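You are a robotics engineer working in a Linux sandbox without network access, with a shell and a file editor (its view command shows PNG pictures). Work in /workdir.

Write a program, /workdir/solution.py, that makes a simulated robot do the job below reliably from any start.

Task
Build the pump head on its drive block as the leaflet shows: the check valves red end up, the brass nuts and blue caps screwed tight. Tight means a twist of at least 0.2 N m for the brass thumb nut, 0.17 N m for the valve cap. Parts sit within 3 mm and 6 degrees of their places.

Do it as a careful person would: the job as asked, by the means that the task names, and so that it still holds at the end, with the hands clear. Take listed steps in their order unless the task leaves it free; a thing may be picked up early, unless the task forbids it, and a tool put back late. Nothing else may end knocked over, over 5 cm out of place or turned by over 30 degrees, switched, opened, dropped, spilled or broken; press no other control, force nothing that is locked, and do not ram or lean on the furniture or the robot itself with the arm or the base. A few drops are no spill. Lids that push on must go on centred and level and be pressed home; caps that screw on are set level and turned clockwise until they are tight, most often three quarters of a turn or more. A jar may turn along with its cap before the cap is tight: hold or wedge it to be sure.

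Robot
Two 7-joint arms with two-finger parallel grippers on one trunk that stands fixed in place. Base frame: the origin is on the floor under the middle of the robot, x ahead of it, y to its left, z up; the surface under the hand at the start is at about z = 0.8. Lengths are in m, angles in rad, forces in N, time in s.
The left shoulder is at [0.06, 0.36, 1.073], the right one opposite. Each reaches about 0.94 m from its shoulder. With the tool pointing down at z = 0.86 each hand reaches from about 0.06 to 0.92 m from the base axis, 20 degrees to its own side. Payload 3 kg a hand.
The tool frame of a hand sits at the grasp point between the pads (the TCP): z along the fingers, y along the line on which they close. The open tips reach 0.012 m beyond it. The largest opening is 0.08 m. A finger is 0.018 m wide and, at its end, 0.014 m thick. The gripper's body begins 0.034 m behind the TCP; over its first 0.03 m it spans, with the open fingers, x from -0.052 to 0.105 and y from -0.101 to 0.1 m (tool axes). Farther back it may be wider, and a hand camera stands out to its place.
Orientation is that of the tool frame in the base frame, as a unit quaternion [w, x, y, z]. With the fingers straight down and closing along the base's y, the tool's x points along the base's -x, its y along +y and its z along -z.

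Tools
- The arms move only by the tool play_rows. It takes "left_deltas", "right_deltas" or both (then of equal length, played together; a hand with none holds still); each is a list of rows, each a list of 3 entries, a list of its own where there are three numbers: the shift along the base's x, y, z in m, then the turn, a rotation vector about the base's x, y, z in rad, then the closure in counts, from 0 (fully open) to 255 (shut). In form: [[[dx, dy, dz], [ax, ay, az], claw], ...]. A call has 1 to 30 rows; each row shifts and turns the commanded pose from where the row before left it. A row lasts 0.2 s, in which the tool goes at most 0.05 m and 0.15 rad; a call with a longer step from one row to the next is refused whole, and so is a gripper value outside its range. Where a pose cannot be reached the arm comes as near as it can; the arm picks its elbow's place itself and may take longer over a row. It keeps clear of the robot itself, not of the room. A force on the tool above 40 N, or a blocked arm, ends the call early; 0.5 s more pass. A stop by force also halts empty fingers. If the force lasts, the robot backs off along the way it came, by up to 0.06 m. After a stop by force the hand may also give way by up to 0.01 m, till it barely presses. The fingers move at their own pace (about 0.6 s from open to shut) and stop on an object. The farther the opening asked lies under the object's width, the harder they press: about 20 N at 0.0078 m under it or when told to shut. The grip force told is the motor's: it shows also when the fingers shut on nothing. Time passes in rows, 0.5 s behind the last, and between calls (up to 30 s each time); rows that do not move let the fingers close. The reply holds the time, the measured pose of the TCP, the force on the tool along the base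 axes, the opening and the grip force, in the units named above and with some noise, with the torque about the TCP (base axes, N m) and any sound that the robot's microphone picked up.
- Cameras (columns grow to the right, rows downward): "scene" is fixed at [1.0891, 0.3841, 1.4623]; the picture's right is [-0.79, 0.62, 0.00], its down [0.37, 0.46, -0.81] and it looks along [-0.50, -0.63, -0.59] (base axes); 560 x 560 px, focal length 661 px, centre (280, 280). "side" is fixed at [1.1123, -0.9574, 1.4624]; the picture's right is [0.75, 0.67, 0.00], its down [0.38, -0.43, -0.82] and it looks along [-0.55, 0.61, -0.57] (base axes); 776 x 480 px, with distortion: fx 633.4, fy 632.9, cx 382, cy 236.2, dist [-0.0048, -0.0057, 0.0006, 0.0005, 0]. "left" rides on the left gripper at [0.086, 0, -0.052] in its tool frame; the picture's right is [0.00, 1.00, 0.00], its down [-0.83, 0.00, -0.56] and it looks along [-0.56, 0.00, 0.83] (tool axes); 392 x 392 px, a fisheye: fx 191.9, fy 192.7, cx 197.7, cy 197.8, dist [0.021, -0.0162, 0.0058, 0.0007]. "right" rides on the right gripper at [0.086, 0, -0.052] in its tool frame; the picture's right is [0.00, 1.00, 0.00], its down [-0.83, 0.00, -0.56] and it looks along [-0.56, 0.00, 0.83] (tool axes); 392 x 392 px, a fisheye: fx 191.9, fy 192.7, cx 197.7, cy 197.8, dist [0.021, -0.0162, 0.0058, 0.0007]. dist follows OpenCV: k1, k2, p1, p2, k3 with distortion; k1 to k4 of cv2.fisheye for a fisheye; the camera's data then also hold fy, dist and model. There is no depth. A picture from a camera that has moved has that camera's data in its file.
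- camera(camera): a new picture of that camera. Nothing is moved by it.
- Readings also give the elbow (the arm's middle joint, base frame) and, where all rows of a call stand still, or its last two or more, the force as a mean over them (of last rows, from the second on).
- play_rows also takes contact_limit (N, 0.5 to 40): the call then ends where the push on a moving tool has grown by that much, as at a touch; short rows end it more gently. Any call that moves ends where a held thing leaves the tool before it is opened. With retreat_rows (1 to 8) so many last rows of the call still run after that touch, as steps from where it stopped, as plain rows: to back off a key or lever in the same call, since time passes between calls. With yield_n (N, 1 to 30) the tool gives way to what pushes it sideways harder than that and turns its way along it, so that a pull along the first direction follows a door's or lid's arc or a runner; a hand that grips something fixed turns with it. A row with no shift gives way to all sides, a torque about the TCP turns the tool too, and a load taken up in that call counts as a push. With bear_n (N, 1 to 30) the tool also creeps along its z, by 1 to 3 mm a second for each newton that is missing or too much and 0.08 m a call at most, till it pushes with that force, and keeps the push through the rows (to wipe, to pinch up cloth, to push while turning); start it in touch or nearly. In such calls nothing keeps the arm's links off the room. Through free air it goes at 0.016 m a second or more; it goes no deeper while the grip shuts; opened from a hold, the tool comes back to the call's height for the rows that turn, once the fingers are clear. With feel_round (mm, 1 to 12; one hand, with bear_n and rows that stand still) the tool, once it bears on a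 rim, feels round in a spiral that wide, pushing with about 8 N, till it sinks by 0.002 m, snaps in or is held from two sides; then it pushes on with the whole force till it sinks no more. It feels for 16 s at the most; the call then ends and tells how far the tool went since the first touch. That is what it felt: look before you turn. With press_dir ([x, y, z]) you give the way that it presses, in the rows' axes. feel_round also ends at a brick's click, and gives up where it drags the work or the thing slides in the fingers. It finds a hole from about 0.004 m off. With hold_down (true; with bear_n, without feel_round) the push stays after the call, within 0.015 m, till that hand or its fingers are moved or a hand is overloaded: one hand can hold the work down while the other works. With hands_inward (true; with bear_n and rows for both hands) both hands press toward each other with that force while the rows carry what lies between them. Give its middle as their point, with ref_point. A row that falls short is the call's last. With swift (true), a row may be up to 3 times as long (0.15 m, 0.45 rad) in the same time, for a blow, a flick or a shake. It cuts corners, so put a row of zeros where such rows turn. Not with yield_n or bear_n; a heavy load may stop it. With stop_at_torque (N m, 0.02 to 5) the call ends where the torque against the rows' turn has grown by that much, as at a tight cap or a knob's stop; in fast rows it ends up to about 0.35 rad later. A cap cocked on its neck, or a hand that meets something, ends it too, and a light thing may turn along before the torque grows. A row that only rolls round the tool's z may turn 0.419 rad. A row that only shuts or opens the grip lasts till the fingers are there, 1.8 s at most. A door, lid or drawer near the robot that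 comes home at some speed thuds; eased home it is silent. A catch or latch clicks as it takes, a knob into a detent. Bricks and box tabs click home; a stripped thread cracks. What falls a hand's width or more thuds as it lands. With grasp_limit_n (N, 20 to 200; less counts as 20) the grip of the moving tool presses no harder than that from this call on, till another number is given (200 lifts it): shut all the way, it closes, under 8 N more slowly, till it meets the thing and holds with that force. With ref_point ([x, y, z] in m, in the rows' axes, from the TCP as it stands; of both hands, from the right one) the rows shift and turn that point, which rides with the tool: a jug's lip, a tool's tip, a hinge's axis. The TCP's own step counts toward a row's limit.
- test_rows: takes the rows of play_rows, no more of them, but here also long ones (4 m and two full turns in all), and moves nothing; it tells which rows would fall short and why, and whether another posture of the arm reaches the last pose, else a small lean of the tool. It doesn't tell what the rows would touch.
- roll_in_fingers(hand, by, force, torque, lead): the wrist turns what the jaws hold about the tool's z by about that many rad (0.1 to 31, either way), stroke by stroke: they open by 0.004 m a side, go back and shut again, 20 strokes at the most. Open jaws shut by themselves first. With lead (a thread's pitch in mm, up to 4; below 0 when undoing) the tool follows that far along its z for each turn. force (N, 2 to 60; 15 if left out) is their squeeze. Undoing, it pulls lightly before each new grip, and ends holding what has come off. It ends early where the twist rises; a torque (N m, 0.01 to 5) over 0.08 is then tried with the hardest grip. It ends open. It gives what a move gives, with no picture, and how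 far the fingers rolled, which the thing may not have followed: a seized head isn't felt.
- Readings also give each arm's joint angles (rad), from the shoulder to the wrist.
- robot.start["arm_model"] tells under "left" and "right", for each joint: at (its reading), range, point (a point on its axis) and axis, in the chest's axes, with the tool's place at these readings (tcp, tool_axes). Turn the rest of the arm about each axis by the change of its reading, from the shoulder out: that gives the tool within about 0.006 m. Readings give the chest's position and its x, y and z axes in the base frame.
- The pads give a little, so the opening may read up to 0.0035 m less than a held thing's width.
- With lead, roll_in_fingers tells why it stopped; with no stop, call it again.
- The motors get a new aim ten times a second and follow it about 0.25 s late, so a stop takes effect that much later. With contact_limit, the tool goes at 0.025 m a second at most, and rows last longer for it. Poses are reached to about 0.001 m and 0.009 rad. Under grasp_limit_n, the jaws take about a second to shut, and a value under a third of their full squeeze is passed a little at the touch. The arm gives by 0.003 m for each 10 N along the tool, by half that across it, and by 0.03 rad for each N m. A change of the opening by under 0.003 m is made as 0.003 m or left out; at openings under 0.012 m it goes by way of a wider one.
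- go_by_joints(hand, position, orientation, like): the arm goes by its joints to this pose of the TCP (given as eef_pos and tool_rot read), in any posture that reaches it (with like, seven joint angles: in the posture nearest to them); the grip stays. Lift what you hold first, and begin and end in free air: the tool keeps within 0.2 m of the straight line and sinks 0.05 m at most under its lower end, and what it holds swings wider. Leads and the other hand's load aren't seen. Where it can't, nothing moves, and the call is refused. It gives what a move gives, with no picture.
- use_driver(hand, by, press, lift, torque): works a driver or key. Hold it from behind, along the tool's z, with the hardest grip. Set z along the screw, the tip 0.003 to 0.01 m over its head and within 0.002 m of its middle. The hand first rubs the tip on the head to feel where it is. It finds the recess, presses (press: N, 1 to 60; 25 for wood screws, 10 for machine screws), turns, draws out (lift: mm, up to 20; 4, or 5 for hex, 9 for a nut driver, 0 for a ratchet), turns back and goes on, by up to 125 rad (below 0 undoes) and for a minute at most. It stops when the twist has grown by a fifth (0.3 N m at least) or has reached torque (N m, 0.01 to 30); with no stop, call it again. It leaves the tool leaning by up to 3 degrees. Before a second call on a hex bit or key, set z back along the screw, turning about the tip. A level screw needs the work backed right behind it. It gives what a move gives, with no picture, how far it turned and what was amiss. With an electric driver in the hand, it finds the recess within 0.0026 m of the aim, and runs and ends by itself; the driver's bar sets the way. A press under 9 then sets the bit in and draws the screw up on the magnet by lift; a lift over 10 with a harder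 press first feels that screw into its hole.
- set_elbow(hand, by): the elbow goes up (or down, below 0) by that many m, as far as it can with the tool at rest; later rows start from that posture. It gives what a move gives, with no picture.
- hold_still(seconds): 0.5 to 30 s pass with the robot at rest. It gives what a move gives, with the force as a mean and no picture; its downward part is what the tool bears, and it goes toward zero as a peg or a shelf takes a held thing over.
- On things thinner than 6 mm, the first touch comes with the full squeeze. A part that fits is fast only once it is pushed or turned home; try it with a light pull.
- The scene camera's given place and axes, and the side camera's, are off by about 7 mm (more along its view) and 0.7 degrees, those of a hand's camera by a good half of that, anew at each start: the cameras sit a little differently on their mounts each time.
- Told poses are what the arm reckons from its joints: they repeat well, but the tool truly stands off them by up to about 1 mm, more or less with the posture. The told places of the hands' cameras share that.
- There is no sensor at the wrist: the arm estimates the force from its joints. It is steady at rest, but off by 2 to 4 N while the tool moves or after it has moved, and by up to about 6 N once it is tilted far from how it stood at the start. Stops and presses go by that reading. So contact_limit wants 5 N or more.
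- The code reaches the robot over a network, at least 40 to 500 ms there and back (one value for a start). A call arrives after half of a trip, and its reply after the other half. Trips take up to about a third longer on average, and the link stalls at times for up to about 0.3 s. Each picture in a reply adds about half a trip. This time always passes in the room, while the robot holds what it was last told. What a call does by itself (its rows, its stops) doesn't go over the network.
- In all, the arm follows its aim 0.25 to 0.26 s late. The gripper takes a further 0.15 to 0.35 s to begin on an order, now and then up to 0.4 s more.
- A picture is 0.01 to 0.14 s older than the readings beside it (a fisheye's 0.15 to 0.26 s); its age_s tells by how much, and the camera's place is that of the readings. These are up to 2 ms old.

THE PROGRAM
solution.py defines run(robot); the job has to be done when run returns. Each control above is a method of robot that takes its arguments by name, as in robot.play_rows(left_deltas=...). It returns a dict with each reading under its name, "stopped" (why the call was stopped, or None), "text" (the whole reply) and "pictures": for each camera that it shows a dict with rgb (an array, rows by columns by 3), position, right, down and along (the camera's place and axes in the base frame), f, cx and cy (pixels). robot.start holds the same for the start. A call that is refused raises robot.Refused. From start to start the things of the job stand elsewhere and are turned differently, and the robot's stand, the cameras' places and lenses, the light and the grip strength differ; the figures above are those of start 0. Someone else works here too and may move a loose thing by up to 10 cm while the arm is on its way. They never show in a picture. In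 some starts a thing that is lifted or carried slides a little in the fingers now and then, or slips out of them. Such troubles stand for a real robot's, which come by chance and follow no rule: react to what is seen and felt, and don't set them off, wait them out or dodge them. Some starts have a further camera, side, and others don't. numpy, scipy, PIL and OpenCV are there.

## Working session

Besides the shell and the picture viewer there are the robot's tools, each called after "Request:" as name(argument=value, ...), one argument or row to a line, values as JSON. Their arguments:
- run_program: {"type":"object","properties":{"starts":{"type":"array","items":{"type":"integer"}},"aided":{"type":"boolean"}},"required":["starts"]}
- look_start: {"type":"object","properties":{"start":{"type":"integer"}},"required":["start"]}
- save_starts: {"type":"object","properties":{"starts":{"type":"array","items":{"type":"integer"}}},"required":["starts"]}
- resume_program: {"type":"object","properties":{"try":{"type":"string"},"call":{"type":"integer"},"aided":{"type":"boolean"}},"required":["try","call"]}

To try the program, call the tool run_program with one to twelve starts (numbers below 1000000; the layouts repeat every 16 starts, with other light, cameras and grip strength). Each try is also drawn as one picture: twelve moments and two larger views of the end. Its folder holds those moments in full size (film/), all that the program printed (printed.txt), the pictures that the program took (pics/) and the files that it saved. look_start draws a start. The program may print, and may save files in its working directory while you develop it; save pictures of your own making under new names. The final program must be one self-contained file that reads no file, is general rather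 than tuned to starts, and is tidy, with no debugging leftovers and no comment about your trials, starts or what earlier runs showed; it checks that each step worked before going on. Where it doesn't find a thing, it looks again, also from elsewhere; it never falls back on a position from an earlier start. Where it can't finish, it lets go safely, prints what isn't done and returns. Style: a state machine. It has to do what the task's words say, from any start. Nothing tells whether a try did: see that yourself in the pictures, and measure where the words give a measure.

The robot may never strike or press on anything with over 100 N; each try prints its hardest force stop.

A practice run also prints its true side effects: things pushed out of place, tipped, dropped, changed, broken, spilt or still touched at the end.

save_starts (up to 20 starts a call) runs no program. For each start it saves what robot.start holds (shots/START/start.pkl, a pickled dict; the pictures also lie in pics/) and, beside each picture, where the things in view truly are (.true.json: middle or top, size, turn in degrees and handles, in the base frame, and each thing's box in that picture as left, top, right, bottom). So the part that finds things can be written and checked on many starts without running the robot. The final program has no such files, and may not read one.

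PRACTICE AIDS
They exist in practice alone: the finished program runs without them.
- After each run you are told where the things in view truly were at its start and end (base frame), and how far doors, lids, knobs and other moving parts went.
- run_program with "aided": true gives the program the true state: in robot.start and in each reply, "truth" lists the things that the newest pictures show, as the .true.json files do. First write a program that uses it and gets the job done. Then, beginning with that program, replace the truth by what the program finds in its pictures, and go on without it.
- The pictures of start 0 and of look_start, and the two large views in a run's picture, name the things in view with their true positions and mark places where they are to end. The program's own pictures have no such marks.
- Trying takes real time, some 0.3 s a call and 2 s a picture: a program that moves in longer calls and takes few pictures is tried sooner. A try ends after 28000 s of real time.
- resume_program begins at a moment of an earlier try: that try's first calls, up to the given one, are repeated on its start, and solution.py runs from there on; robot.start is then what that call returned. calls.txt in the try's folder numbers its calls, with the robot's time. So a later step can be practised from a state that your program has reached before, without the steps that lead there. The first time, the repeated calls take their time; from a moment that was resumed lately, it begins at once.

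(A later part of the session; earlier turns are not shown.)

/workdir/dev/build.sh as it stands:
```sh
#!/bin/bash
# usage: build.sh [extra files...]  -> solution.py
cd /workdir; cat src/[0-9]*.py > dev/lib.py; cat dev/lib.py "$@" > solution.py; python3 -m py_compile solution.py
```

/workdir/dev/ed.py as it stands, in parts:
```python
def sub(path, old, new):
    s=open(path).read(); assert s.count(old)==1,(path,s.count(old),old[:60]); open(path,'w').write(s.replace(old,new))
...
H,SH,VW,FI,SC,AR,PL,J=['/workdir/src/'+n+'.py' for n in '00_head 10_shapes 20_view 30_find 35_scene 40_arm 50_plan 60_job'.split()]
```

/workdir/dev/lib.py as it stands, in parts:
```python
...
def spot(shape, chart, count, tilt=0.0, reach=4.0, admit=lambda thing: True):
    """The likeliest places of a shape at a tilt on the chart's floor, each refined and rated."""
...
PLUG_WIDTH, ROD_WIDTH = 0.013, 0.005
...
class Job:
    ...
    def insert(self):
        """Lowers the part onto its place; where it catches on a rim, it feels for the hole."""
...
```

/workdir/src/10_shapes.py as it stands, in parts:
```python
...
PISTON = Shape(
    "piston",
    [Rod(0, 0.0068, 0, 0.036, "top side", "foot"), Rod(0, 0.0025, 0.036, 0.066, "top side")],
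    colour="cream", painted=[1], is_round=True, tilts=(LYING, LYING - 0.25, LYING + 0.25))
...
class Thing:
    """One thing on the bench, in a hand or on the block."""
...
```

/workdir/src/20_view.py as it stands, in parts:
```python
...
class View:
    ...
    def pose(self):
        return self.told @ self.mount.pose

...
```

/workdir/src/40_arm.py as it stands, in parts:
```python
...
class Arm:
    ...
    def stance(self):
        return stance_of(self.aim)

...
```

```bash
cd /workdir && sed -n 341,700p src/60_job.py
```

```text
        arm.open_to(width + PLAY)
        arm.glide(arm.line_to(raised(stance, 0.04)))
        if arm.feel_toward(stance, 0.005) > 0.004:
            raise Trouble(f"something is in the way of the {part.shape.name}")
        arm.settle(stance)
        view = arm.look()
        note("between", part, view)
        if support(part, [view], self.scene.others()) < 0.2:
            raise Trouble(f"the {part.shape.name} is not between the fingers")
        arm.open_to(0)
        miss = apply(inverse(pose_of(stance)), arm.pose[:3, 3])
        arm.take(part, nudged(hold, -miss * [1, 0, 1]))
        arm.rise(0.025)
        arm.hold[1, 3] = self.check_hold(arm.look())[1, 3]
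        return self.carry if self.spot is None else self.set_down

    def set_down(self):
        """Puts the part down on its free spot of the bench, feeling for the touch."""
        arm, part, (pose, stance) = self.arm, self.part, self.spot
        arm.travel(raised(stance, 0.02), self.scene.cloud())
        opening = min(arm.opening + PLAY, FULL_OPENING)
        arm.feel_toward(over_floor(raised(stance, -0.1), opening), 0.002, 6)
        arm.release(opening)
        part.pose = pose
        if abs(stance[5]) > 0.3:
            arm.glide(arm.line_to(backed(arm.stance, 0.04), 0.005))
        arm.rise(0.05)
        self.tries += 1
        if abs(stance[5]) > 0.3:
            self.lost_at = part.middle
            return self.search
        return self.plan

    def drag(self):
        """Draws a part that no hand can grip toward the robot, under the finger tips."""
        part = self.part
        if part.shape not in (PLATE, HEAD) and part.tilt < 1:
            raise Trouble(f"no hand can get at the {part.shape.name}")
        self.use(self.nearest_arm(part.middle))
        arm = self.arm
        arm.open_wide(self.scene.cloud())
        cloud = self.scene.cloud(part)
        views = self.views_about(raised(drag_way(arm, part, cloud)[0], 0.06))
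        if not self.scene.measure(part, views):
            return self.lose(part)
        first, *way = drag_way(arm, part, cloud)
        arm.open_to(0)
        arm.travel(raised(first, 0.015), self.scene.cloud())
        arm.press(12)
        sunk = arm.stance[2] - first[2]
        note("drag", first, way[-1], sunk, arm.push)
        arm.play([raised(stance, sunk) for stance in way for _ in range(2)])
        note("dragged", arm.push)
        arm.rise(0.04)
        part.pose = nudged(part.pose, (way[-1] - first)[:3])
        self.lost_at = part.middle
        self.tries += 2
        return self.search

    # States: making way for the elbow

    def leaflet_offset(self):
        if self.leaflet_home is None:
            return 0.0
        return norm((self.scene.leaflet.pose - self.leaflet_home)[:2, 3])

    def locate_leaflet(self):
        leaflet = self.scene.leaflet
        inward = -math.copysign(1, leaflet.middle[1])
        views = [view for x, y, z in ((0.08, 0.2, -0.1), (0.08, 0.05, -0.1), (0.0, 0.2, 0.0))
                 for view in self.look_at(leaflet.middle + (x, inward * y, z), distance=0.33)]
        note("views", views)
        leaflet.pose = find_leaflet(views, around(leaflet.middle, 0.35)).pose

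    def slide_leaflet(self, offset):
        """Pinches the leaflet's inner edge, and slides it along the bench to an offset from home."""
        leaflet = self.scene.leaflet
        self.use(self.nearest_arm(leaflet.middle))
        arm = self.arm
        arm.open_wide(self.scene.cloud())
        self.locate_leaflet()
        if self.leaflet_home is None:
            self.leaflet_home = leaflet.pose
        first, *way = leaflet_way(arm, leaflet, self.leaflet_home, offset, self.scene.cloud(leaflet))
        arm.open_to(PINCH_OPENING)
        arm.travel(backed(first, 0.05), self.scene.cloud())
        if arm.feel_toward(first, 0.005) < 0.004:
            arm.open_to(0)
            hold = inverse(arm.pose) @ leaflet.pose
            note("pinch", first, arm.opening, arm.reading("force"))
            stop = arm.play(way, contact_limit=14)
            note("slid", stop, arm.opening, arm.reading("force"))
            leaflet.pose = arm.pose @ hold
            arm.open_to(PINCH_OPENING)
        arm.glide(arm.line_to(backed(arm.stance, 0.05), 0.01))
        self.locate_leaflet()
        note("leaflet at", leaflet, self.leaflet_offset())

    def move_leaflet(self):
        """Slides the leaflet aside, for the elbow can't stretch over it."""
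        self.slide_leaflet(ASIDE)
        self.tries += 1
        return self.plan

    def return_leaflet(self):
        """Slides the leaflet back to where it stood."""
        self.slide_leaflet(0.0)
        self.tries += 2
        return self.choose

    # States: fitting a part

    def carry(self):
        """Brings the part over its place, and measures the place from there."""
        self.turn = next(self.ways_to_fit(self.arm.hold, 0.0), None)
        if self.turn is None:
            raise Trouble("the hand has no room at the block")
        height = max(OVERHEAD, self.fitting.entry + 0.022)
        views = self.views_about(self.holding_at(self.place_at(height, self.turn)))
        return self.insert if self.measure_place(views) else self.lose(self.scene.block)

    def measure_place(self, views):
        """Refines the block's pose, and finds where the part's base lies within its play."""
        if not self.scene.measure(self.scene.block, views):
            return False
        base, self.offset = self.scene.all_of(self.fitting.base)[0], np.zeros(3)
        if base.fitted:
            merit, found = try_guess(base.shape, base.pose, views, self.scene.others(base), ON_BLOCK)
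            place = self.place_at(self.fitting.seat)[:3, 3]
            shift = (apply(found.pose @ inverse(base.pose), place) - place) * [1, 1, 0]
            note("offset", merit, shift)
            if merit > SEEN:
                self.offset = unit(shift) * min(norm(shift), BASE_PLAY)
        return True

    def insert(self):
        """Lowers the part onto its place; where it catches on a rim, it feels for the hole."""
        arm, fitting = self.arm, self.fitting
        over, home = (self.holding_at(self.place_at(height, self.turn))
                      for height in (fitting.entry + 0.004, fitting.stop))
        if arm.feel_toward(over, 0.005) > 0.004:
            raise Trouble("something is in the way over the block")
        arm.settle(over)
        hold = arm.hold
        view = self.look()
        note("over", self.scene.block, view)
        if arm.hold is not hold:
            self.tries += 1
            return self.carry
        arm.feel_toward(home, 0.003)
        note("insert", self.foot_height(), arm.push)
        for attempt in range(4):
            if self.foot_height() < fitting.stop + (0.0007 if fitting.pitch and not attempt else 0.0018):
                self.gaps = []
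                return self.let_go
            arm.feel_round()
            note("felt", self.foot_height(), arm.push)
        raise Trouble(f"the {self.part.shape.name} does not go in")

    def let_go(self):
        """Leaves the part on its place; a threaded one gets a first turn, so that it takes hold."""
        arm, fitting, part = self.arm, self.fitting, self.part
        if fitting.pitch:
            low, _ = self.sector(arm.stance, 0.0)
            arm.roll_by(np.clip(arm.turn_to(low), -1.2, 0))
        arm.release(fitting.width + 0.009)
        self.facing = arm.stance[3]
        part.pose, part.fitted = self.place_at(fitting.stop, self.turn), True
        part.fast = not fitting.pitch and part.shape is not LINK
        return self.inspect

    def inspect(self):
        """Checks by sight how the part sits at its place, and whether it has to go further down."""
        self.use(self.builder)
        arm, fitting, part = self.arm, self.fitting, self.part
        arm.rise(0.03)
        arm.open_wide(self.scene.cloud())
        over = self.place_at(fitting.seat + fitting.grip + 0.05)[:3, 3]
        views = self.views_about(stance_at(over, self.facing))
        if not self.measure_place(views):
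            return self.lose(self.scene.block)
        seat = self.place_at(fitting.seat, self.turn)
        merit, found = ranked(
            try_guess(part.shape, nudged(seat, by * UP), views, self.scene.others(part), SEATED, 5.0)
            for by in np.linspace(0, max(fitting.stop - fitting.seat, 0.004), 3))[0]
        *aside, proud = (found.pose - seat)[:3, 3]
        note("seated", merit, (found.pose - seat)[:3, 3], views)
        if merit < SEEN or norm(aside) > 0.003 or proud < -0.002:
            part.fitted = False
            return self.lose(part)
        if (proud > 0.002 or not part.fast) and len(self.gaps) < MOST_ROUNDS:
            part.pose = nudged(seat, proud * UP)
            return self.screw if fitting.pitch else self.push_home
        if proud > 0.003:
            raise Trouble(f"the {part.shape.name} does not go down to its seat")
        part.pose = nudged(seat, -self.offset)
        self.steps.pop(0)
        self.part, self.tries = None, 0
        return self.choose

    def sector(self, stance, sink):
        cloud = self.scene.cloud(self.part)
        return clear_sector(self.arm, stance, sink, cloud, self.fitting.width + TURNING_PLAY)

    def screw(self):
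        """Turns the part down its thread, stroke by stroke, and on against its seat."""
        arm, fitting, part = self.arm, self.fitting, self.part
        seated = self.place_at(fitting.seat + fitting.grip)[:3, 3]
        proud = max(0.0, self.foot_height() - fitting.seat)
        to_turn = math.tau * (proud / fitting.pitch + 0.7)
        low, high = self.sector(stance_at(seated + proud * UP, arm.stance[3]), proud)
        note("sector", low, high, seated, proud)
        if high - low < 0.4:
            raise Trouble(f"the hand has no room to turn the {part.shape.name}")
        while to_turn > 0:
            arm.open_to(fitting.width + TURNING_PLAY)
            arm.roll_to(stance_at(seated + proud * UP, high))
            arm.open_to(0)
            if abs(arm.opening - fitting.width) > 0.0035:
                raise Trouble(f"the {part.shape.name} is not on its thread")
            angle = min(high - low, max(to_turn, 0.5))
            sink = min(proud, fitting.pitch * angle / math.tau)
            arm.roll_by(-angle, -sink)
            proud, to_turn = proud - sink, to_turn - angle
            note("stroke", arm.push)
        arm.open_to(fitting.width + TURNING_PLAY)
        return self.tighten

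    def bear_on_top(self, yaw, force):
        """Presses the finger tips on the part's top.  Returns the gap that is left to its seat."""
        arm, fitting = self.arm, self.fitting
        seated = self.place_at(fitting.seat + fitting.top + TIPS)[:3, 3]
        over = stance_at(seated + (fitting.stop - fitting.seat + 0.003) * UP, yaw)
        arm.rise(max(0.0, over[2] - arm.stance[2]))
        arm.roll_to(raised(over, arm.stance[2] - over[2]))
        arm.open_to(fitting.tips)
        arm.settle(over)
        arm.press(force)
        gap = arm.pose[2, 3] - seated[2]
        if gap < -0.0025:
            raise Trouble(f"the {self.part.shape.name} is not felt where it should be")
        self.part.pose = self.place_at(fitting.seat + gap, self.turn)
        return gap

    def tighten(self):
        """Twists the part under the finger tips, which pass on more than the pads do.

        It is tight when it takes the twist, and a whole round has brought it no lower.
        """
        arm, fitting = self.arm, self.fitting
        low, high = self.sector(arm.stance, 0.0)
        end = max(low, high - 1.2)
        self.gaps.append(self.bear_on_top(high, 26))
        felt = arm.roll_by(arm.turn_to(end), step=0.07, stop_at_torque=fitting.twist + 0.03)
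        note("twist", self.gaps[-1], arm.push, felt)
        if felt:
            self.bear_on_top(high, 26)
            arm.roll_by(arm.turn_to(end), step=0.07)
        note("twisted", arm.push)
        arm.rise(0.02)
        earlier, latest = [math.inf, *self.gaps][-2:]
        self.part.fast = felt and latest < 0.0015 and earlier - latest < 0.0003
        return self.inspect if self.part.fast or len(self.gaps) % 3 == 0 else self.screw

    def push_home(self):
        """Presses the part onto its seat."""
        self.gaps.append(self.bear_on_top(self.arm.stance[3], 32))
        note("push", self.gaps[-1], self.arm.push)
        self.part.fast = self.gaps[-1] < 0.0015
        return self.inspect

    # States: trouble, and the end

    def recover(self):
        """Gets the hand clear after a setback, puts down what it holds, and looks again."""
        for arm in self.arms:
            arm.aim = arm.pose
        if self.builder is None:
            return self.survey
        arm = self.arm
        if arm.held and arm.grips:
            if abs(arm.opening - self.grasp.width) > 0.0035:
                # It may hang by its very top.
                top = arm.held.cloud()[:, 2].max() - apply(arm.pose, PAD * UP)[2]
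                arm.hold = nudged(arm.hold, -top * arm.pose[2, :3])
            grasp = Grasp(0.0, arm, arm.stance, arm.hold, arm.opening)
            self.spot = next(filter(None, (self.find_spot(grasp, tilt) for tilt in (0.0, LYING, OVERTURNED))), None)
            if self.spot is None:
                raise Trouble(f"there is no room to put the {arm.held.shape.name} down")
            return self.set_down
        self.back_off()
        if self.part is None:
            return self.sweep
        self.lost_at = self.part.middle
        return self.search

    def back_off(self):
        """Lets go of what the fingers grip, and lifts the hand."""
        arm = self.arm
        if arm.held:
            self.scene.forget(arm.held)
            arm.give_up()
        if arm.grips:
            arm.open_to(arm.opening + 0.009)
        arm.rise(arm.lifted(arm.stance, min(arm.stance[2] + 0.05, HIGH))[2] - arm.stance[2])

    def finish(self):
        """Takes the hands away, and tells what is not done."""
        arm = self.arm = self.arm or self.arms[0]
        try:
            if arm.held and arm.grips:
                arm.feel_toward(raised(arm.stance, BENCH - arm.lowest_point(arm.stance)))
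            self.back_off()
            self.park(arm)
        except (Trouble, self.robot.Refused) as trouble:
            print(f"finish: {trouble}")
        for fitting, _ in self.steps:
            print(f"not done: a {fitting.shape.name} is not fitted")
        for thing in self.scene.things:
            if thing.fitted and not thing.fast:
                print(f"not done: a {thing.shape.name} was not felt to be fast")
        if not self.steps:
            print("all parts are fitted")


def run(robot):
    Job(robot).run()
```

```bash
cd /workdir && for f in rec.py plans.py blind.py mock.py data.py f4.py fall.py f3.py ed.py skip.py calls.py v1.py; do echo "=== $f"; cat dev/$f; done
```

```text
=== rec.py


import pickle, traceback, time as _time
np.set_printoptions(precision=4, suppress=True, linewidth=160)
REC, CALLS, LOG = [], [], []
_look, _call = Arm.look, Arm.call
def _rec_call(self, control, **arguments):
    reply = _call(self, control, **arguments)
    CALLS.append(dict(side=self.side, control=control, args=arguments, aim=self.aim.copy(), pose=self.pose,
                      held=(self.held.shape.name, self.hold.copy()) if self.held else None,
                      reply={k: v for k, v in reply.items() if k not in ('pictures',)}, tag=getattr(Arm, 'tag', '')))
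    if control == 'camera':
        picture = dict(reply["pictures"][self.side])
        picture['rgb'] = cv2.imencode('.png', np.ascontiguousarray(picture['rgb']), [cv2.IMWRITE_PNG_COMPRESSION, 1])[1]
        REC.append(dict(side=self.side, picture=picture, tool=self.pose, opening=self.opening, tag=getattr(Arm, 'tag', ''),
                    truth=reply.get('truth'), mount=self.mount.error.copy(), time=self.readings['time_s'], call=len(CALLS),
                    held=(self.held.shape.name, self.hold.copy()) if self.held else None,
                    q=self.reading('joint angles'), elbow=self.reading('elbow')))
    return reply
def _rec_look(self, *a, **k):
    view = _look(self, *a, **k); view.index = len(REC) - 1
    return view
Arm.look, Arm.call = _rec_look, _rec_call
def save_rec():
    for i in range(0, len(REC), 80): pickle.dump(REC[i:i + 80], open(f'rec{i // 80}.pkl', 'wb'))
    pickle.dump(CALLS, open('calls.pkl', 'wb')); open('log.txt', 'w').write('\n'.join(LOG) + '\n')

SHAPES = {'pump drive block': BLOCK, 'wash plate': PLATE, 'pump head': HEAD, 'piston': PISTON, 'piston seal': SEAL, 'check valve': VALVE,
          'link capillary': LINK, 'brass thumb nut': NUT, 'valve cap': CAP, 'leaflet': LEAFLET, 'piston holder': PISTON_HOLDER, 'check valve holder': VALVE_HOLDER}
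def true_things(lists):
    out = {}
    for L in lists:
        for t in L or []:
            if t['name'] in SHAPES:
                out[(t['name'], round(t['centre'][0], 2), round(t['centre'][1], 2))] = Thing(SHAPES[t['name']], upright(*t['centre'][:2], t['foot_top_z'][0], math.radians(t['yaw'])))
    return list(out.values())

def _truth_of(thing):
    T = [t for t in (CALLS[-1]['reply'].get('truth') or [] if CALLS else []) if SHAPES.get(t['name']) is thing.shape]
    if not T: return ''
    t = min(T, key=lambda t: norm(np.subtract(t['centre'], thing.middle)))
    return f"<true {((np.subtract(t['centre'], thing.middle)) * 1e3).round(1)} z{t['foot_top_z'][0]} yaw{t['yaw']:.0f} tilt{t['tilt']}>"
def _fmt(x):
    if isinstance(x, Thing): return f"{x.shape.name}@{x.pose[:3, 3]}/{math.degrees(yaw_of(x.pose)):.1f}"
    if isinstance(x, Shape): return x.name
    if isinstance(x, View): return f"#{x.index}"
    if isinstance(x, Find): return f"{x.merit:.2f}{x.thing.middle[:2].round(3)}"
    if isinstance(x, list): return '[' + ' '.join(map(_fmt, x[:6])) + ']'
    if isinstance(x, float): return f'{x:.4f}'
    return str(x)
JOB = [None]
def log(*a): LOG.append(f"{len(CALLS):4d} " + ' '.join(map(_fmt, a)))
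def note(kind, *a):
    j = JOB[0]
    if kind == 'measure':
        thing, found, merit, views = a
        log('  measure', thing.shape, ((found.pose - thing.pose)[:3, 3] * 1e3).round(1), f'merit {merit:.2f}', views[-4:], _truth_of(found))
    elif kind == 'hold':
        kept, views = a
        log('  hold', ((kept.pose - j.arm.hold)[:3, 3] * 1e3).round(2), f'sup {support(kept, views):.2f}', f'w {j.arm.opening}', views, _truth_of(j.part))
    elif kind == 'slide':
        merit, slid, kept, views = a
        log('    slide', f'{merit:.2f}', ((slid.middle - kept.middle) * 1e3).round(1), np.degrees(turn_between(kept.pose, slid.pose)).round(1))
    elif kind in ('between', 'over'):
        log('  ' + kind, f'sup {support(a[0], [a[1]], j.scene.things):.2f}', a[1], _truth_of(a[0]))
    elif kind == 'calibrate':
        log('  calibrate', *a, [(m.error * 1e3).round(1) for m in {v.mount for v in a[2]}], _truth_of(a[1]))
    else: log('  ' + kind, *a, _truth_of(j.part) if j.part else '')
_print = print
def print(*a, **k): log('!!', *a); _print(len(CALLS), *a, **k)
def _wrap(name):
    f = getattr(Job, name)
    def g(self):
        Arm.tag = name; JOB[0] = self
        extra = ''
        if name in ('approach', 'set_down') and self.grasp: extra = f"{self.grasp.arm.side} {self.grasp.stance.round(3)} spot {None if self.spot is None else self.spot[:2, 3].round(3)}"
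        log(name.upper(), f"t{self.arms[0].readings['time_s']:.0f}", self.part or '', extra)
        return f(self)
    g.__name__ = name; setattr(Job, name, g)
for _n in STATES if 'STATES' in globals() else [n for n in 'survey calibrate sweep search plan approach pick set_down drag carry insert screw tighten let_go push_home inspect recover finish move_leaflet return_leaflet review stand_up'.split() if hasattr(Job, n)]: _wrap(_n)
_run = run
def run(robot):
    try:
        _run(robot)
    finally:
        save_rec()
=== plans.py
"""plans every part of a layout on its own, and the routes for it"""
import sys,os,time,importlib.util,numpy as np,math
sys.path.insert(0,'/workdir/dev'); from mock import Mock
spec=importlib.util.spec_from_file_location('sol','/workdir/solution.py'); S=importlib.util.module_from_spec(spec); spec.loader.exec_module(S)
S.note=lambda *a:None
def setup(n):
    m=Mock(n%16); j=S.Job(m); j.scene.things=S.true_things([m.start['truth']]); j.arm=j.arms[0]
    if not j.scene.all_of(S.LEAFLET): j.scene.things.append(S.Thing(S.LEAFLET,S.upright(.974,.408,.8,-1.57)))
    j.builder=j.nearest_arm(j.scene.block.middle)
    return j
def plan_all(j,limit=99):
    out=[]
    while j.steps:
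        j.part=None; j.choose(); t=time.time(); st=j.plan(); t=time.time()-t; g=j.grasp; p=j.part
        r=min(S.norm((p.middle-a.shoulder)[:2]) for a in j.arms); name=f"{p.shape.name.split()[-1]}({p.middle[0]:.2f},{p.middle[1]:.2f},r{r:.2f})"+(f' {t:.0f}s' if t>2 else '')
        if st.__name__=='move_leaflet':
            L=j.scene.leaflet; j.leaflet_home=L.pose; arm=j.nearest_arm(L.middle)
            try: w=S.leaflet_way(arm,L,L.pose,S.ASIDE,j.scene.cloud(L)); out.append(f"LEAFLET for {name} {w[0].round(2)}")
            except S.Trouble as e: out.append(f'**{e}')
            L.pose=S.leaflet_track(L.pose,S.ASIDE); continue
        if st.__name__!='approach': out.append(f"**{name} {st.__name__}"+('(nospot)' if g else ''))
        elif j.spot is not None: out.append(f"{name} {g.arm.side[0]} l{g.stance[4]:.2f}"+(f" ROLL{g.stance[5]:.2f}" if g.stance[5] else '')+f"->({j.spot[0,3]:.2f},{j.spot[1,3]:.2f})")
        elif g.stance[4]: out.append(f"{name} direct l{g.stance[4]:.2f}")
        p.pose=j.place_at(j.fitting.seat); p.fitted=True; j.steps.pop(0)
    if j.leaflet_home is not None:
        L=j.scene.leaflet
        try: w=S.leaflet_way(j.nearest_arm(L.middle),L,j.leaflet_home,0,j.scene.cloud(L)); out.append(f"BACK {w[0].round(2)}")
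        except S.Trouble as e: out.append(f'**back {e}')
    return out
if __name__=='__main__':
  for n in map(int,sys.argv[1:]):
    j=setup(n); t0=time.time(); out=plan_all(j)
    print(n,f'{time.time()-t0:.0f}s','; '.join(out),flush=True)
=== blind.py
"""mock run of the motion logic: vision always agrees"""
import sys,os,time,io,contextlib,importlib.util,numpy as np
sys.path.insert(0,'/workdir/dev'); from mock import Mock
os.makedirs('/tmp/mock',exist_ok=True); os.chdir('/tmp/mock')
spec=importlib.util.spec_from_file_location('sol','/workdir/solution.py'); S=importlib.util.module_from_spec(spec); spec.loader.exec_module(S)
S.fit=lambda *a,**k:None; S.support=S.rating=lambda *a,**k:1.0; S.Job.check_hold=lambda s,v:s.arm.hold; S.save_rec=lambda:None
S.Scene.measure=lambda *a,**k:True; S.Scene.calibrate=lambda *a,**k:True; S.Scene.take_stock=S.Scene.check_stock=lambda *a,**k:None
S.find_leaflet=lambda v,a:S.JOB[0].scene.leaflet
S.note=lambda k,*a: S.log('  ',k,*a) if k=='sector' else None
for n in map(int,sys.argv[1:]):
    m=Mock(n); m.job=lambda:S.JOB[0]; t=time.time(); out=io.StringIO()
    def landmarks(s,views):
        s.things=S.true_things([m.start['truth']])
        if not s.all_of(S.LEAFLET): s.things.append(S.Thing(S.LEAFLET,S.upright(.974,.408,.8,-1.57)))
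    S.Scene.find_landmarks=landmarks
    with contextlib.redirect_stdout(out):
        try: S.run(m)
        except TimeoutError: print('TIMEOUT')
    L=out.getvalue().splitlines()
    print(n,'calls',m.calls,'sim',round(m.r['time_s']),'cpu',round(time.time()-t,1),'pics',len(S.REC),'setdowns',sum('SET_DOWN' in l for l in S.LOG),'sectors',[round(float(l.split()[3])-float(l.split()[2]),1) for l in S.LOG if 'sector' in l])
    for l in L[:7]: print('    ',l[:170],flush=True)
    open(f'/tmp/mock/log{n}.txt','w').write('\n'.join(S.LOG))
    S.REC.clear(); S.CALLS.clear(); S.LOG.clear()
=== mock.py
"""kinematic stand-in for the robot, to catch plain bugs before a real run"""
import pickle, json, glob, numpy as np, sys
from scipy.spatial.transform import Rotation as Rot
class Mock:
    class Refused(Exception): pass
    def __init__(s,n):
        s.start=pickle.load(open(f'/workdir/shots/{n}/start.pkl','rb'))
        s.start['truth']=[t for f in glob.glob(f'/workdir/shots/{n}/pics/*.true.json') for t in json.load(open(f))['things']]
        s.r={k:v for k,v in s.start.items() if k not in('pictures','arm_model','truth')}; s.calls=0; s.job=None
    def play_rows(s,**k):
        s.calls+=1
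        if s.calls>2200: raise TimeoutError
        for h in('left','right'):
            rows=k.get(h+'_deltas')
            if not rows: continue
            assert 1<=len(rows)<=30; json.dumps(k)
            p=np.array(s.r[h+'_eef_pos']); R=Rot.from_quat(np.roll(s.r[h+'_tool_rot'],-1))
            for d,a,c in rows:
                assert np.linalg.norm(d)<=.05 and (np.linalg.norm(a)<=.15 or np.linalg.norm(a)<=.41 and np.linalg.norm(a[:2])<.02),(d,a)
                p=p+d; R=Rot.from_rotvec(a)*R
            s.r[h+'_eef_pos']=p.tolist(); s.r[h+'_tool_rot']=np.roll(R.as_quat(),1).tolist(); s.r[h+'_grip_width']=.08*(1-c/255); s.r['time_s']+=.2*len(rows)+.7
            j=s.job(); s.r[h+'_gripper_force']=0
            if c==255 and j.part and j.grasp and j.steps: s.r[h+'_grip_width']=j.grasp.width; s.r[h+'_gripper_force']=20
            s.r[h+'_force']=[0,0,40 if sys._getframe(4).f_code.co_name=='press' else 0]
            if s.r[h+'_force'][2]: s.r[h+'_eef_pos'][2]-=.006
        return dict(s.r,pictures={},text='',stopped='the torque' if 'stop_at_torque' in k else None)
    def set_elbow(s,**k): return dict(s.r,pictures={},text='')
    def roll_in_fingers(s,**k): return dict(s.r,pictures={},text='')
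    def test_rows(s,**k): return dict(text='every row is in reach')
    def hold_still(s,**k): return dict(s.r,pictures={},text='')
    def camera(s,camera):
        s.calls+=1; p=dict(s.start['pictures'][camera]); p['rgb']=p['rgb']*0
        R0=Rot.from_quat(np.roll(s.start[camera+'_tool_rot'],-1)); R=Rot.from_quat(np.roll(s.r[camera+'_tool_rot'],-1))*R0.inv()
        p['position']=R.apply(np.subtract(p['position'],s.start[camera+'_eef_pos']))+s.r[camera+'_eef_pos']
        for k in('right','down','along'): p[k]=R.apply(p[k])
        return dict(pictures={camera:p},stopped=None,text='',truth=s.start['truth'])
if __name__=='__main__':
    import runpy,time,os
    os.makedirs('/tmp/mock',exist_ok=True); os.chdir('/tmp/mock')
    g=runpy.run_path('/workdir/solution.py')
    for n in map(int,sys.argv[1:]):
        m=Mock(n); t=time.time(); g['run'](m); print(n,'calls',m.calls,'sim',round(m.r['time_s']),'cpu',round(time.time()-t,1),len(g['REC'])); g['REC'].clear()
=== data.py
import sys,pickle,glob,json,cv2,numpy as np,math
sys.path.insert(0,'/workdir/dev')
from lib import *
from show import grid
import lib; lib.note=lambda *a: None
np.set_printoptions(precision=4,suppress=True,linewidth=170)
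SHAPES = {'pump drive block': BLOCK, 'wash plate': PLATE, 'pump head': HEAD, 'piston': PISTON, 'piston seal': SEAL, 'check valve': VALVE,
          'link capillary': LINK, 'brass thumb nut': NUT, 'valve cap': CAP, 'leaflet': LEAFLET, 'piston holder': PISTON_HOLDER, 'check valve holder': VALVE_HOLDER}
def true_things(lists):
    out = {}
    for L in lists:
        for t in L or []:
            if t['name'] in SHAPES:
                out[(t['name'], round(t['centre'][0], 2), round(t['centre'][1], 2))] = Thing(SHAPES[t['name']], upright(*t['centre'][:2], t['foot_top_z'][0], math.radians(t['yaw'])))
    return list(out.values())
def records(folder):
    R=[r for f in sorted(glob.glob(folder+'/rec*.pkl')) for r in pickle.load(open(f,'rb'))]
    return R
def view_of(r,mount=None):
    p=dict(r['picture'])
    if p['rgb'].ndim<3: p['rgb']=cv2.imdecode(p['rgb'],cv2.IMREAD_COLOR)
    if mount is None: mount=Mount(); mount.correct(r['mount'])
    v=View(p,mount,r['tool'],r['opening']); v.tag=r['tag']; v.side=r['side']; v.rec=r; return v
def load(folder):
    R=records(folder); M={'left':Mount(),'right':Mount()}
    V=[]
    for i,r in enumerate(R):
        v=view_of(r,M[r['side']]); v.index=i; V.append(v)
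    return V,true_things([r['truth'] for r in R]),M
def bgr(v): return np.clip((v.picture.pixels*v.picture.gains)[...,::-1],0,255).astype(np.uint8).copy()
def draw(v,things,k=1,col=(0,0,255),im=None):
    if im is None: im=cv2.resize(bgr(v),None,fx=k,fy=k,interpolation=cv2.INTER_CUBIC)
    for t in things:
        P=apply(t.pose,t.shape.outline(apply(inverse(t.pose),v.eye))[0]); P=P[v.shows(P)]
        for u in (v.project(P)+.5)*k-.5: cv2.circle(im,(int(round(u[0]*4)),int(round(u[1]*4))),2,col,-1,shift=2)
    return im
def crop(v,things,centre,half=50,k=4,**kw):
    u=v.project(centre); x,y=[int(np.clip(c-half,0,392-2*half)) for c in u]
    return draw(v,things,k,**kw)[y*k:(y+2*half)*k,x*k:(x+2*half)*k]
def calibrated(folder):
    V,T,M=load(folder); B=[t for t in T if t.shape is BLOCK][0]
    for side in M:
        b=Thing(BLOCK,B.pose.copy()); vs=[v for v in V if v.side==side and v.tag=='cal']; others=[t for t in T if t is not B]
        fit([b],vs,reach=9,blockers=others,calibrate=True); fit([b],vs,reach=3,blockers=others,calibrate=True)
    return V,T,M
FOLDERS=[f[:-8] for f in sorted(glob.glob('/workdir/runs/00[789]_start*/rec.pkl'))]
=== f4.py
import sys,time; sys.path.insert(0,'/workdir/dev')
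from data import *
BY={s.name:s for s in SHAPES.values()}
C=pickle.load(open('/workdir/dev/falls.pkl','rb'))
sel=sys.argv[1:]
for l,r,th,s,T,c in C:
    if sel and not any(x in l or x in s for x in sel): continue
    shape=BY[s]; M={'left':None,'right':None}; V=[view_of(x) for x in r]
    sc=Scene(); sc.things=[Thing(BY[n],p) for n,p in th]
    if not sc.all_of(LEAFLET): sc.things.append(Thing(LEAFLET,upright(2,2,.8)))
    if not sc.all_of(BLOCK): sc.things.append(Thing(BLOCK,upright(2,3,.8)))
    sc.astray={shape}; sc.missing=lambda:[shape]; got=[]; lib.note=lambda k,sh,f: got.extend(f)
    t0=time.time(); sc.take_stock(V,around(np.array(c),.2))
    def d(t): return min((norm(np.subtract(x['centre'],t.middle)) for x in T),default=9)
    good=[f for f in got if d(f.thing)<.006]; bad=[f for f in got if d(f.thing)>.02]
    fm=lambda f:f"{f.merit:.2f}/t{math.degrees(f.thing.tilt):.0f}/y{math.degrees(yaw_of(f.thing.pose)):.0f}/z{(f.thing.floor-.8)*1e3:.0f}/d{d(f.thing)*1e3:.0f}"
    print(l,s.split()[-1],[(x['tilt'],round(x['centre'][2]-.8,3)) for x in T],f'{time.time()-t0:.0f}s','good',*map(fm,good[:4]),'| bad',*map(fm,bad[:2]),flush=True)
=== fall.py
"""cases of fallen parts: (label, views, known things, shape, true centre, true tilt, search centre)"""
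import sys; sys.path.insert(0,'/workdir/dev')
from data import *
BYNAME={s.name:s for s in SHAPES.values()}
def truth_of(R,idx):
    out={}
    for i in idx:
        for t in R[i]['truth'] or []:
            if t['name'] in SHAPES: out[t['name'],round(t['centre'][0],2),round(t['centre'][1],2)]=t
    return list(out.values())
def cases():
    for f in sorted(glob.glob('/workdir/runs/026_start*/drop*.pkl')):
        d=pickle.load(open(f,'rb')); R=records(f[:f.rindex('/')]); shape=BYNAME[d['name']]
        things=[Thing(BYNAME[n],p) for n,p in d['things'] if n in BYNAME]
        T=[t for t in truth_of(R,d['views']) if SHAPES[t['name']] is shape and all(norm(np.subtract(t['centre'],o.middle))>0.008 for o in things if o.shape is shape)]
        T.sort(key=lambda t:norm(np.subtract(t['centre'],d['centre'])))
        yield f[18:-4],[R[i] for i in d['views']],things,shape,T,d['centre']
    for run,a,b,shape in (('024_start7',54,58,PISTON),('024_start9',41,45,PISTON),('025_start2',41,45,PISTON),('026_start13',41,45,PISTON),('026_start13',125,129,NUT),('026_start12',75,79,PLATE)):
        R=records('/workdir/runs/'+run); idx=range(a,b+1); TT=truth_of(R,idx)
        T=[t for t in TT if SHAPES[t['name']] is shape and t['tilt']>20]
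        things=true_things([[t for t in TT if t['tilt']<20]])
        if T: yield f'{run[4:]}#{a}',[R[i] for i in idx],things,shape,T,np.array(T[0]['centre'])+[.03,-.02,0]
if __name__=='__main__':
    C=list(cases())
    pickle.dump([(l,r,[(t.shape.name,t.pose) for t in th],s.name,T,c) for l,r,th,s,T,c in C],open('/workdir/dev/falls.pkl','wb'))
    for l,r,th,s,T,c in C: print(l,s.name,[(t['centre'],t['tilt'],t['foot_top_z'][0]) for t in T[:1]],len(T), round(norm(np.subtract(T[0]['centre'],c)[:2]),2) if T else '')
=== f3.py
import sys; sys.path.insert(0,'/workdir/dev')
from data import *
C=pickle.load(open('dev/falls.pkl','rb'))
rows=[]
for l,r,th,s,T,c in C:
    if l in sys.argv[1:]:
        rows.append(np.hstack([cv2.resize(crop(view_of(x),[],np.array(T[0]['centre']),48,3),(270,270)) for x in r]))
cv2.imwrite('v/a.png',np.vstack(rows))
=== ed.py
def sub(path, old, new):
    s=open(path).read(); assert s.count(old)==1,(path,s.count(old),old[:60]); open(path,'w').write(s.replace(old,new))
def between(path, start, end, new):
    s=open(path).read(); a=s.index(start); b=s.index(end,a) if end else len(s); open(path,'w').write(s[:a]+new+s[b:])
H,SH,VW,FI,SC,AR,PL,J=['/workdir/src/'+n+'.py' for n in '00_head 10_shapes 20_view 30_find 35_scene 40_arm 50_plan 60_job'.split()]
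=== skip.py

_choose = Job.choose
def choose(self):
    while self.steps and not self.arm.held and not (self.part and self.part.fitted):
        self.fitting, self.x = self.steps[0]
        if self.loose_parts() and self.tries < 9: break
        print('DEV skip', self.fitting.shape.name); self.steps.pop(0); self.part, self.tries = None, 0
    return _choose(self)
Job.choose = choose
=== calls.py
import sys; sys.path.insert(0,'/workdir/dev')
from data import *
np.set_printoptions(precision=3,suppress=True,linewidth=200)
C=pickle.load(open(sys.argv[1]+'/calls.pkl','rb')); a,b=int(sys.argv[2]),int(sys.argv[3]) if len(sys.argv)>3 else None
for i,c in list(enumerate(C))[a:b]:
    r=c['reply']; s=c['side']
    if c['control']=='camera': print(i,'look',c['tag']); continue
    if s+'_force' not in r: print(i,c['control'],r['text'][:200]); continue
    rows=c['args'].get(s+'_deltas',[])
    print(i,c['control'][:4],s[0],len(rows),{k:v for k,v in c['args'].items() if 'deltas' not in k and k!='hand'} or '',f"t{r['time_s']:.0f}",stance_of(c['pose']),'miss',((c['pose'][:3,3]-c['aim'][:3,3])*1e3).round(1),'F',r[s+'_force'],'w',r[s+'_grip_width'],'q',np.round(r[s+'_joint angles'],2) if len(sys.argv)>4 else '',(r['stopped'] or '')[:90])
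=== v1.py
import sys; sys.path.insert(0,'/workdir/dev')
from data import *
ims=[]
for a in sys.argv[1:]:
    run,idx=a.split(':'); R=records('/workdir/runs/'+run)
    for i in map(int,idx.split(',')):
        im=cv2.resize(bgr(view_of(R[i])),None,fx=1.25,fy=1.25); cv2.putText(im,f'{run[4:]} {i}',(5,15),0,.5,(0,255,255),1); ims.append(im)
while len(ims)%3: ims.append(ims[0]*0)
cv2.imwrite('/workdir/v/a.png',np.vstack([np.hstack(ims[i:i+3]) for i in range(0,len(ims),3)]))
```

```bash
cd /workdir && ls runs/ && ls runs/026* | head -30 && ls shots | head -30 && nproc && free -g
```

```text
002_start4
003_start0
004_start0
005_start0
006_start0
006_start1
006_start6
006_start7
007_start0
007_start6
008_start0
008_start1
008_start2
008_start3
008_start5
008_start7
008_start9
009_start0
010_start0
011_start4
012_start4
013_start0
014_start0
015_start0
016_start0
017_start0
018_start0
019_start0
020_start0
021_start0
022_start1
022_start15
022_start9
023_start1
023_start12
023_start15
024_start0
024_start1
024_start12
024_start13
024_start15
024_start2
024_start3
024_start4
024_start5
024_start6
024_start7
024_start9
025_start0
025_start2
025_start7
025_start9
026_start0
026_start1
026_start10
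026_start11
026_start12
026_start13
026_start14
026_start3
026_start4
026_start5
026_start6
026_start8
runs/026_start0:
calls.pkl
calls.txt
film
film.png
log.txt
pics
printed.txt
rec0.pkl
rec1.pkl
rec2.pkl
solution.py

runs/026_start1:
calls.pkl
calls.txt
film
film.png
log.txt
pics
printed.txt
rec0.pkl
rec1.pkl
rec2.pkl
solution.py

runs/026_start10:
calls.pkl
calls.txt
drop01.pkl
0
1
10
11
12
13
14
15
2
3
4
5
6
7
8
9
2
               total        used        free      shared  buff/cache   available
Mem:               3           0           3           0           0           3
Swap:              0           0           0
```

```bash
cd /workdir && export OMP_NUM_THREADS=1 && python3 - <<'E'
import sys; sys.path.insert(0,'dev')
from ed import *
sub('dev/rec.py',"self.spot[:2, 3].round(3)}","(self.spot.pose[:3, 3].round(3), round(Thing(self.part.shape, self.spot.pose).tilt, 2), self.spot.stance.round(2))}")
sub('dev/rec.py',"'survey calibrate sweep search plan","'survey calibrate sweep search examine plan")
sub('dev/plans.py',"({j.spot[0,3]:.2f},{j.spot[1,3]:.2f})","({j.spot.pose[0,3]:.2f},{j.spot.pose[1,3]:.2f})")
E
dev/build.sh dev/rec.py && (timeout 550 python3 dev/plans.py 0 1 2 3 4 5 6 7 > /tmp/p1.txt 2>&1 & timeout 550 python3 dev/plans.py 8 9 10 11 12 13 14 15 > /tmp/p2.txt 2>&1; wait; cat /tmp/p1.txt /tmp/p2.txt)
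```

```text
Traceback (most recent call last):
  File "/workdir/dev/plans.py", line 32, in <module>
    j=setup(n); t0=time.time(); out=plan_all(j)
                                    ~~~~~~~~^^^
  File "/workdir/dev/plans.py", line 14, in plan_all
    j.part=None; j.choose(); t=time.time(); st=j.plan(); t=time.time()-t; g=j.grasp; p=j.part
                                               ~~~~~~^^
  File "/workdir/solution.py", line 2361, in g
    return f(self)
  File "/workdir/solution.py", line 1931, in plan
    self.grasp = self.direct_grasp(self.part, cloud, PLUMB if self.fitting.pitch else NEAR_PLUMB, 0.004)
                 ~~~~~~~~~~~~~~~~~^^^^^^^^^^^^^^^^^^^^^^^^^^^^^^^^^^^^^^^^^^^^^^^^^^^^^^^^^^^^^^^^^^^^^^
  File "/workdir/solution.py", line 1772, in direct_grasp
    for grasp in grasps(self.builder, part, self.fitting, slants) if part.tilt < 0.05 else ():
                 ^^^^^^^^^^^^^^^^^^^^^^^^^^^^^^^^^^^^^^^^^^^^^^^^^^^^^^^^^^^^^^^^^^^^^^^^^^^^
  File "/workdir/solution.py", line 1468, in grasps
    for point, line, width in handles(fitting, lying):
                              ~~~~~~~^^^^^^^^^^^^^^^^
  File "/workdir/solution.py", line 1450, in handles
    across = [(level, width)] + [(0.012, width), (0.056, ROD_WIDTH)] * (lying and shape is PISTON)
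                                ~~~~~~~~~~~~~~~~~~~~~~~~~~~~~~~~~~~~~^~~~~~~~~~~~~~~~~~~~~~~~~~~~~
TypeError: can't multiply sequence by non-int of type 'numpy.bool'
Traceback (most recent call last):
  File "/workdir/dev/plans.py", line 32, in <module>
    j=setup(n); t0=time.time(); out=plan_all(j)
                                    ~~~~~~~~^^^
  File "/workdir/dev/plans.py", line 14, in plan_all
    j.part=None; j.choose(); t=time.time(); st=j.plan(); t=time.time()-t; g=j.grasp; p=j.part
                                               ~~~~~~^^
  File "/workdir/solution.py", line 2361, in g
    return f(self)
  File "/workdir/solution.py", line 1931, in plan
    self.grasp = self.direct_grasp(self.part, cloud, PLUMB if self.fitting.pitch else NEAR_PLUMB, 0.004)
                 ~~~~~~~~~~~~~~~~~^^^^^^^^^^^^^^^^^^^^^^^^^^^^^^^^^^^^^^^^^^^^^^^^^^^^^^^^^^^^^^^^^^^^^^
  File "/workdir/solution.py", line 1772, in direct_grasp
    for grasp in grasps(self.builder, part, self.fitting, slants) if part.tilt < 0.05 else ():
                 ^^^^^^^^^^^^^^^^^^^^^^^^^^^^^^^^^^^^^^^^^^^^^^^^^^^^^^^^^^^^^^^^^^^^^^^^^^^^
  File "/workdir/solution.py", line 1468, in grasps
    for point, line, width in handles(fitting, lying):
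                              ~~~~~~~^^^^^^^^^^^^^^^^
  File "/workdir/solution.py", line 1450, in handles
    across = [(level, width)] + [(0.012, width), (0.056, ROD_WIDTH)] * (lying and shape is PISTON)
                                ~~~~~~~~~~~~~~~~~~~~~~~~~~~~~~~~~~~~~^~~~~~~~~~~~~~~~~~~~~~~~~~~~~
TypeError: can't multiply sequence by non-int of type 'numpy.bool'
```

```bash
cd /workdir && export OMP_NUM_THREADS=1 && python3 - <<'E'
import sys; sys.path.insert(0,'dev')
from ed import *
sub(PL,"""        across = [(level, width)] + [(0.012, width), (0.056, ROD_WIDTH)] * (lying and shape is PISTON)
""","""        across = [(level, width)]
        if lying and shape is PISTON:
            across += [(0.012, width), (0.056, ROD_WIDTH)]
""")
E
dev/build.sh dev/rec.py && (timeout 550 python3 dev/plans.py 0 1 2 3 4 5 6 7 > /tmp/p1.txt 2>&1 & timeout 550 python3 dev/plans.py 8 9 10 11 12 13 14 15 > /tmp/p2.txt 2>&1; wait; cat /tmp/p1.txt /tmp/p2.txt)
```

```text
0 0s head(0.60,-0.44,r0.55) direct l-0.20
1 9s seal(0.90,0.04,r0.90) 4s l l0.70->(0.72,0.02); LEAFLET for seal(0.93,-0.23,r0.88) 3s [ 0.47 -0.21  0.92  0.61 -0.95 -1.03]; seal(0.93,-0.23,r0.88) r l0.48->(0.82,-0.30); cap(0.90,0.14,r0.87) l l0.48->(0.74,0.00); BACK [ 0.41 -0.61  0.92  0.63 -0.95 -1.03]
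2 9s LEAFLET for plate(0.94,-0.44,r0.89) 5s [ 0.46 -0.28  0.92  0.61 -0.95 -1.03]; **plate(0.94,-0.44,r0.89) 4s drag; BACK [ 0.4  -0.68  0.92  0.63 -0.95 -1.03]
3 9s LEAFLET for plate(0.93,-0.28,r0.88) 5s [ 0.46 -0.17  0.92  0.63 -0.95 -1.03]; plate(0.93,-0.28,r0.88) r l0.48->(0.80,-0.36); seal(0.89,-0.02,r0.89) r l0.58->(0.72,0.00); seal(0.73,0.18,r0.69) l l0.00->(0.70,0.06); nut(0.86,-0.19,r0.82) r l-0.20->(0.80,-0.18); valve(0.85,0.06,r0.84) l l-0.20->(0.74,0.00); capillary(0.67,0.14,r0.65) r l0.00->(0.68,0.08); BACK [ 0.41 -0.57  0.92  0.63 -0.95 -1.03]
4 2s seal(0.74,0.09,r0.74) direct l0.20; nut(0.83,-0.18,r0.79) r l-0.20->(0.80,-0.18); cap(0.45,-0.23,r0.41) r l0.20->(0.44,-0.18)
5 4s seal(0.77,0.21,r0.72) l l0.00->(0.56,0.22); nut(0.77,-0.01,r0.80) r l-0.20->(0.72,0.02); valve(0.73,0.12,r0.71) l l0.00->(0.72,0.02); cap(0.82,-0.07,r0.82) r l0.35->(0.78,-0.10); capillary(0.85,0.06,r0.85) 3s l l0.35->(0.56,0.06)
6 2s piston(0.78,-0.05,r0.78) direct l-0.20; piston(0.78,-0.10,r0.77) r l0.00->(0.64,-0.14); seal(0.86,-0.19,r0.82) r l-0.20->(0.62,-0.16); valve(0.63,-0.27,r0.58) r l0.00->(0.58,-0.20); cap(0.82,0.05,r0.82) l l0.20->(0.60,0.02)
7 9s LEAFLET for valve(0.91,-0.09,r0.89) 8s [ 0.47 -0.32  0.92  0.63 -0.95 -1.03]; valve(0.91,-0.09,r0.89) r l0.58->(0.76,-0.10); BACK [ 0.42 -0.72  0.92  0.63 -0.95 -1.03]
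8 7s seal(0.80,-0.10,r0.78) direct l0.20; nut(0.84,-0.02,r0.85) l l0.48->(0.76,-0.04); valve(0.69,0.15,r0.67) direct l-0.20; cap(0.78,0.07,r0.78) l l0.00->(0.72,0.02); capillary(0.67,0.23,r0.62) 4s l l0.00->(0.66,0.12)
9 13s plate(0.59,-0.46,r0.54) r l0.00 ROLL-0.12->(0.74,-0.44); seal(0.85,0.14,r0.82) l l-0.20->(0.74,-0.02); nut(0.56,-0.21,r0.52) r l0.20->(0.58,-0.18); LEAFLET for nut(0.92,-0.18,r0.88) 9s [ 0.46 -0.23  0.92  0.63 -0.95 -1.03]; nut(0.92,-0.18,r0.88) r l-0.53->(0.82,-0.28); valve(0.87,0.02,r0.88) r l0.70->(0.76,-0.04); BACK [ 0.41 -0.63  0.92  0.63 -0.95 -1.03]
10 2s cap(0.86,-0.25,r0.81) r l-0.20->(0.82,-0.32); capillary(0.51,-0.17,r0.49) r l0.20->(0.52,-0.16)
11 4s seal(0.79,-0.04,r0.80) direct l0.20; seal(0.68,0.20,r0.64) l l0.00->(0.52,0.24); head(0.83,-0.11,r0.81) r l0.35->(0.80,-0.16); valve(0.74,0.03,r0.76) direct l0.20; capillary(0.88,-0.04,r0.88) 3s l l0.48->(0.76,-0.04)
12 22s plate(0.88,-0.43,r0.83) r l-0.20->(0.82,-0.44); seal(0.76,0.06,r0.76) l l0.00->(0.72,0.02); valve(0.81,-0.10,r0.79) direct l-0.20; LEAFLET for cap(0.93,-0.30,r0.88) 19s [ 0.46 -0.21  0.89 -2.49  0.95  1.03]; cap(0.87,-0.13,r0.84) r l-0.20->(0.80,-0.16); cap(0.93,-0.30,r0.88) r l0.48->(0.82,-0.30); capillary(0.55,0.06,r0.57) r l0.00->(0.52,0.06); BACK [ 0.41 -0.61  0.89 -2.51  0.95  1.03]
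13 5s seal(0.74,0.27,r0.69) l l0.00->(0.68,0.08); cap(0.79,-0.05,r0.79) r l-0.20->(0.76,-0.04); cap(0.86,0.17,r0.83) l l-0.20->(0.70,0.06); capillary(0.68,0.26,r0.63) 3s l l0.00->(0.66,0.12)
14 10s nut(0.55,-0.38,r0.49) r l0.35->(0.58,-0.38); valve(0.86,-0.12,r0.84) 6s r l0.48->(0.80,-0.18); valve(0.72,0.14,r0.70) l l0.00->(0.68,0.08); cap(0.83,-0.26,r0.78) r l0.20->(0.82,-0.26); cap(0.82,-0.08,r0.81) r l0.35->(0.78,-0.10)
15 15s seal(0.49,-0.22,r0.45) direct l-0.20; seal(0.80,0.08,r0.79) l l0.00->(0.72,0.02); LEAFLET for nut(0.90,-0.53,r0.86) 10s [ 0.45 -0.28  0.92  0.65 -0.95 -1.03]; nut(0.90,-0.53,r0.86) r l0.35->(0.80,-0.52); valve(0.74,0.10,r0.72) direct l-0.20; cap(0.88,-0.18,r0.84) r l-0.20->(0.80,-0.18); cap(0.92,-0.06,r0.91) r l0.80->(0.80,-0.18); BACK [ 0.41 -0.68  0.92  0.63 -0.95 -1.03]
```

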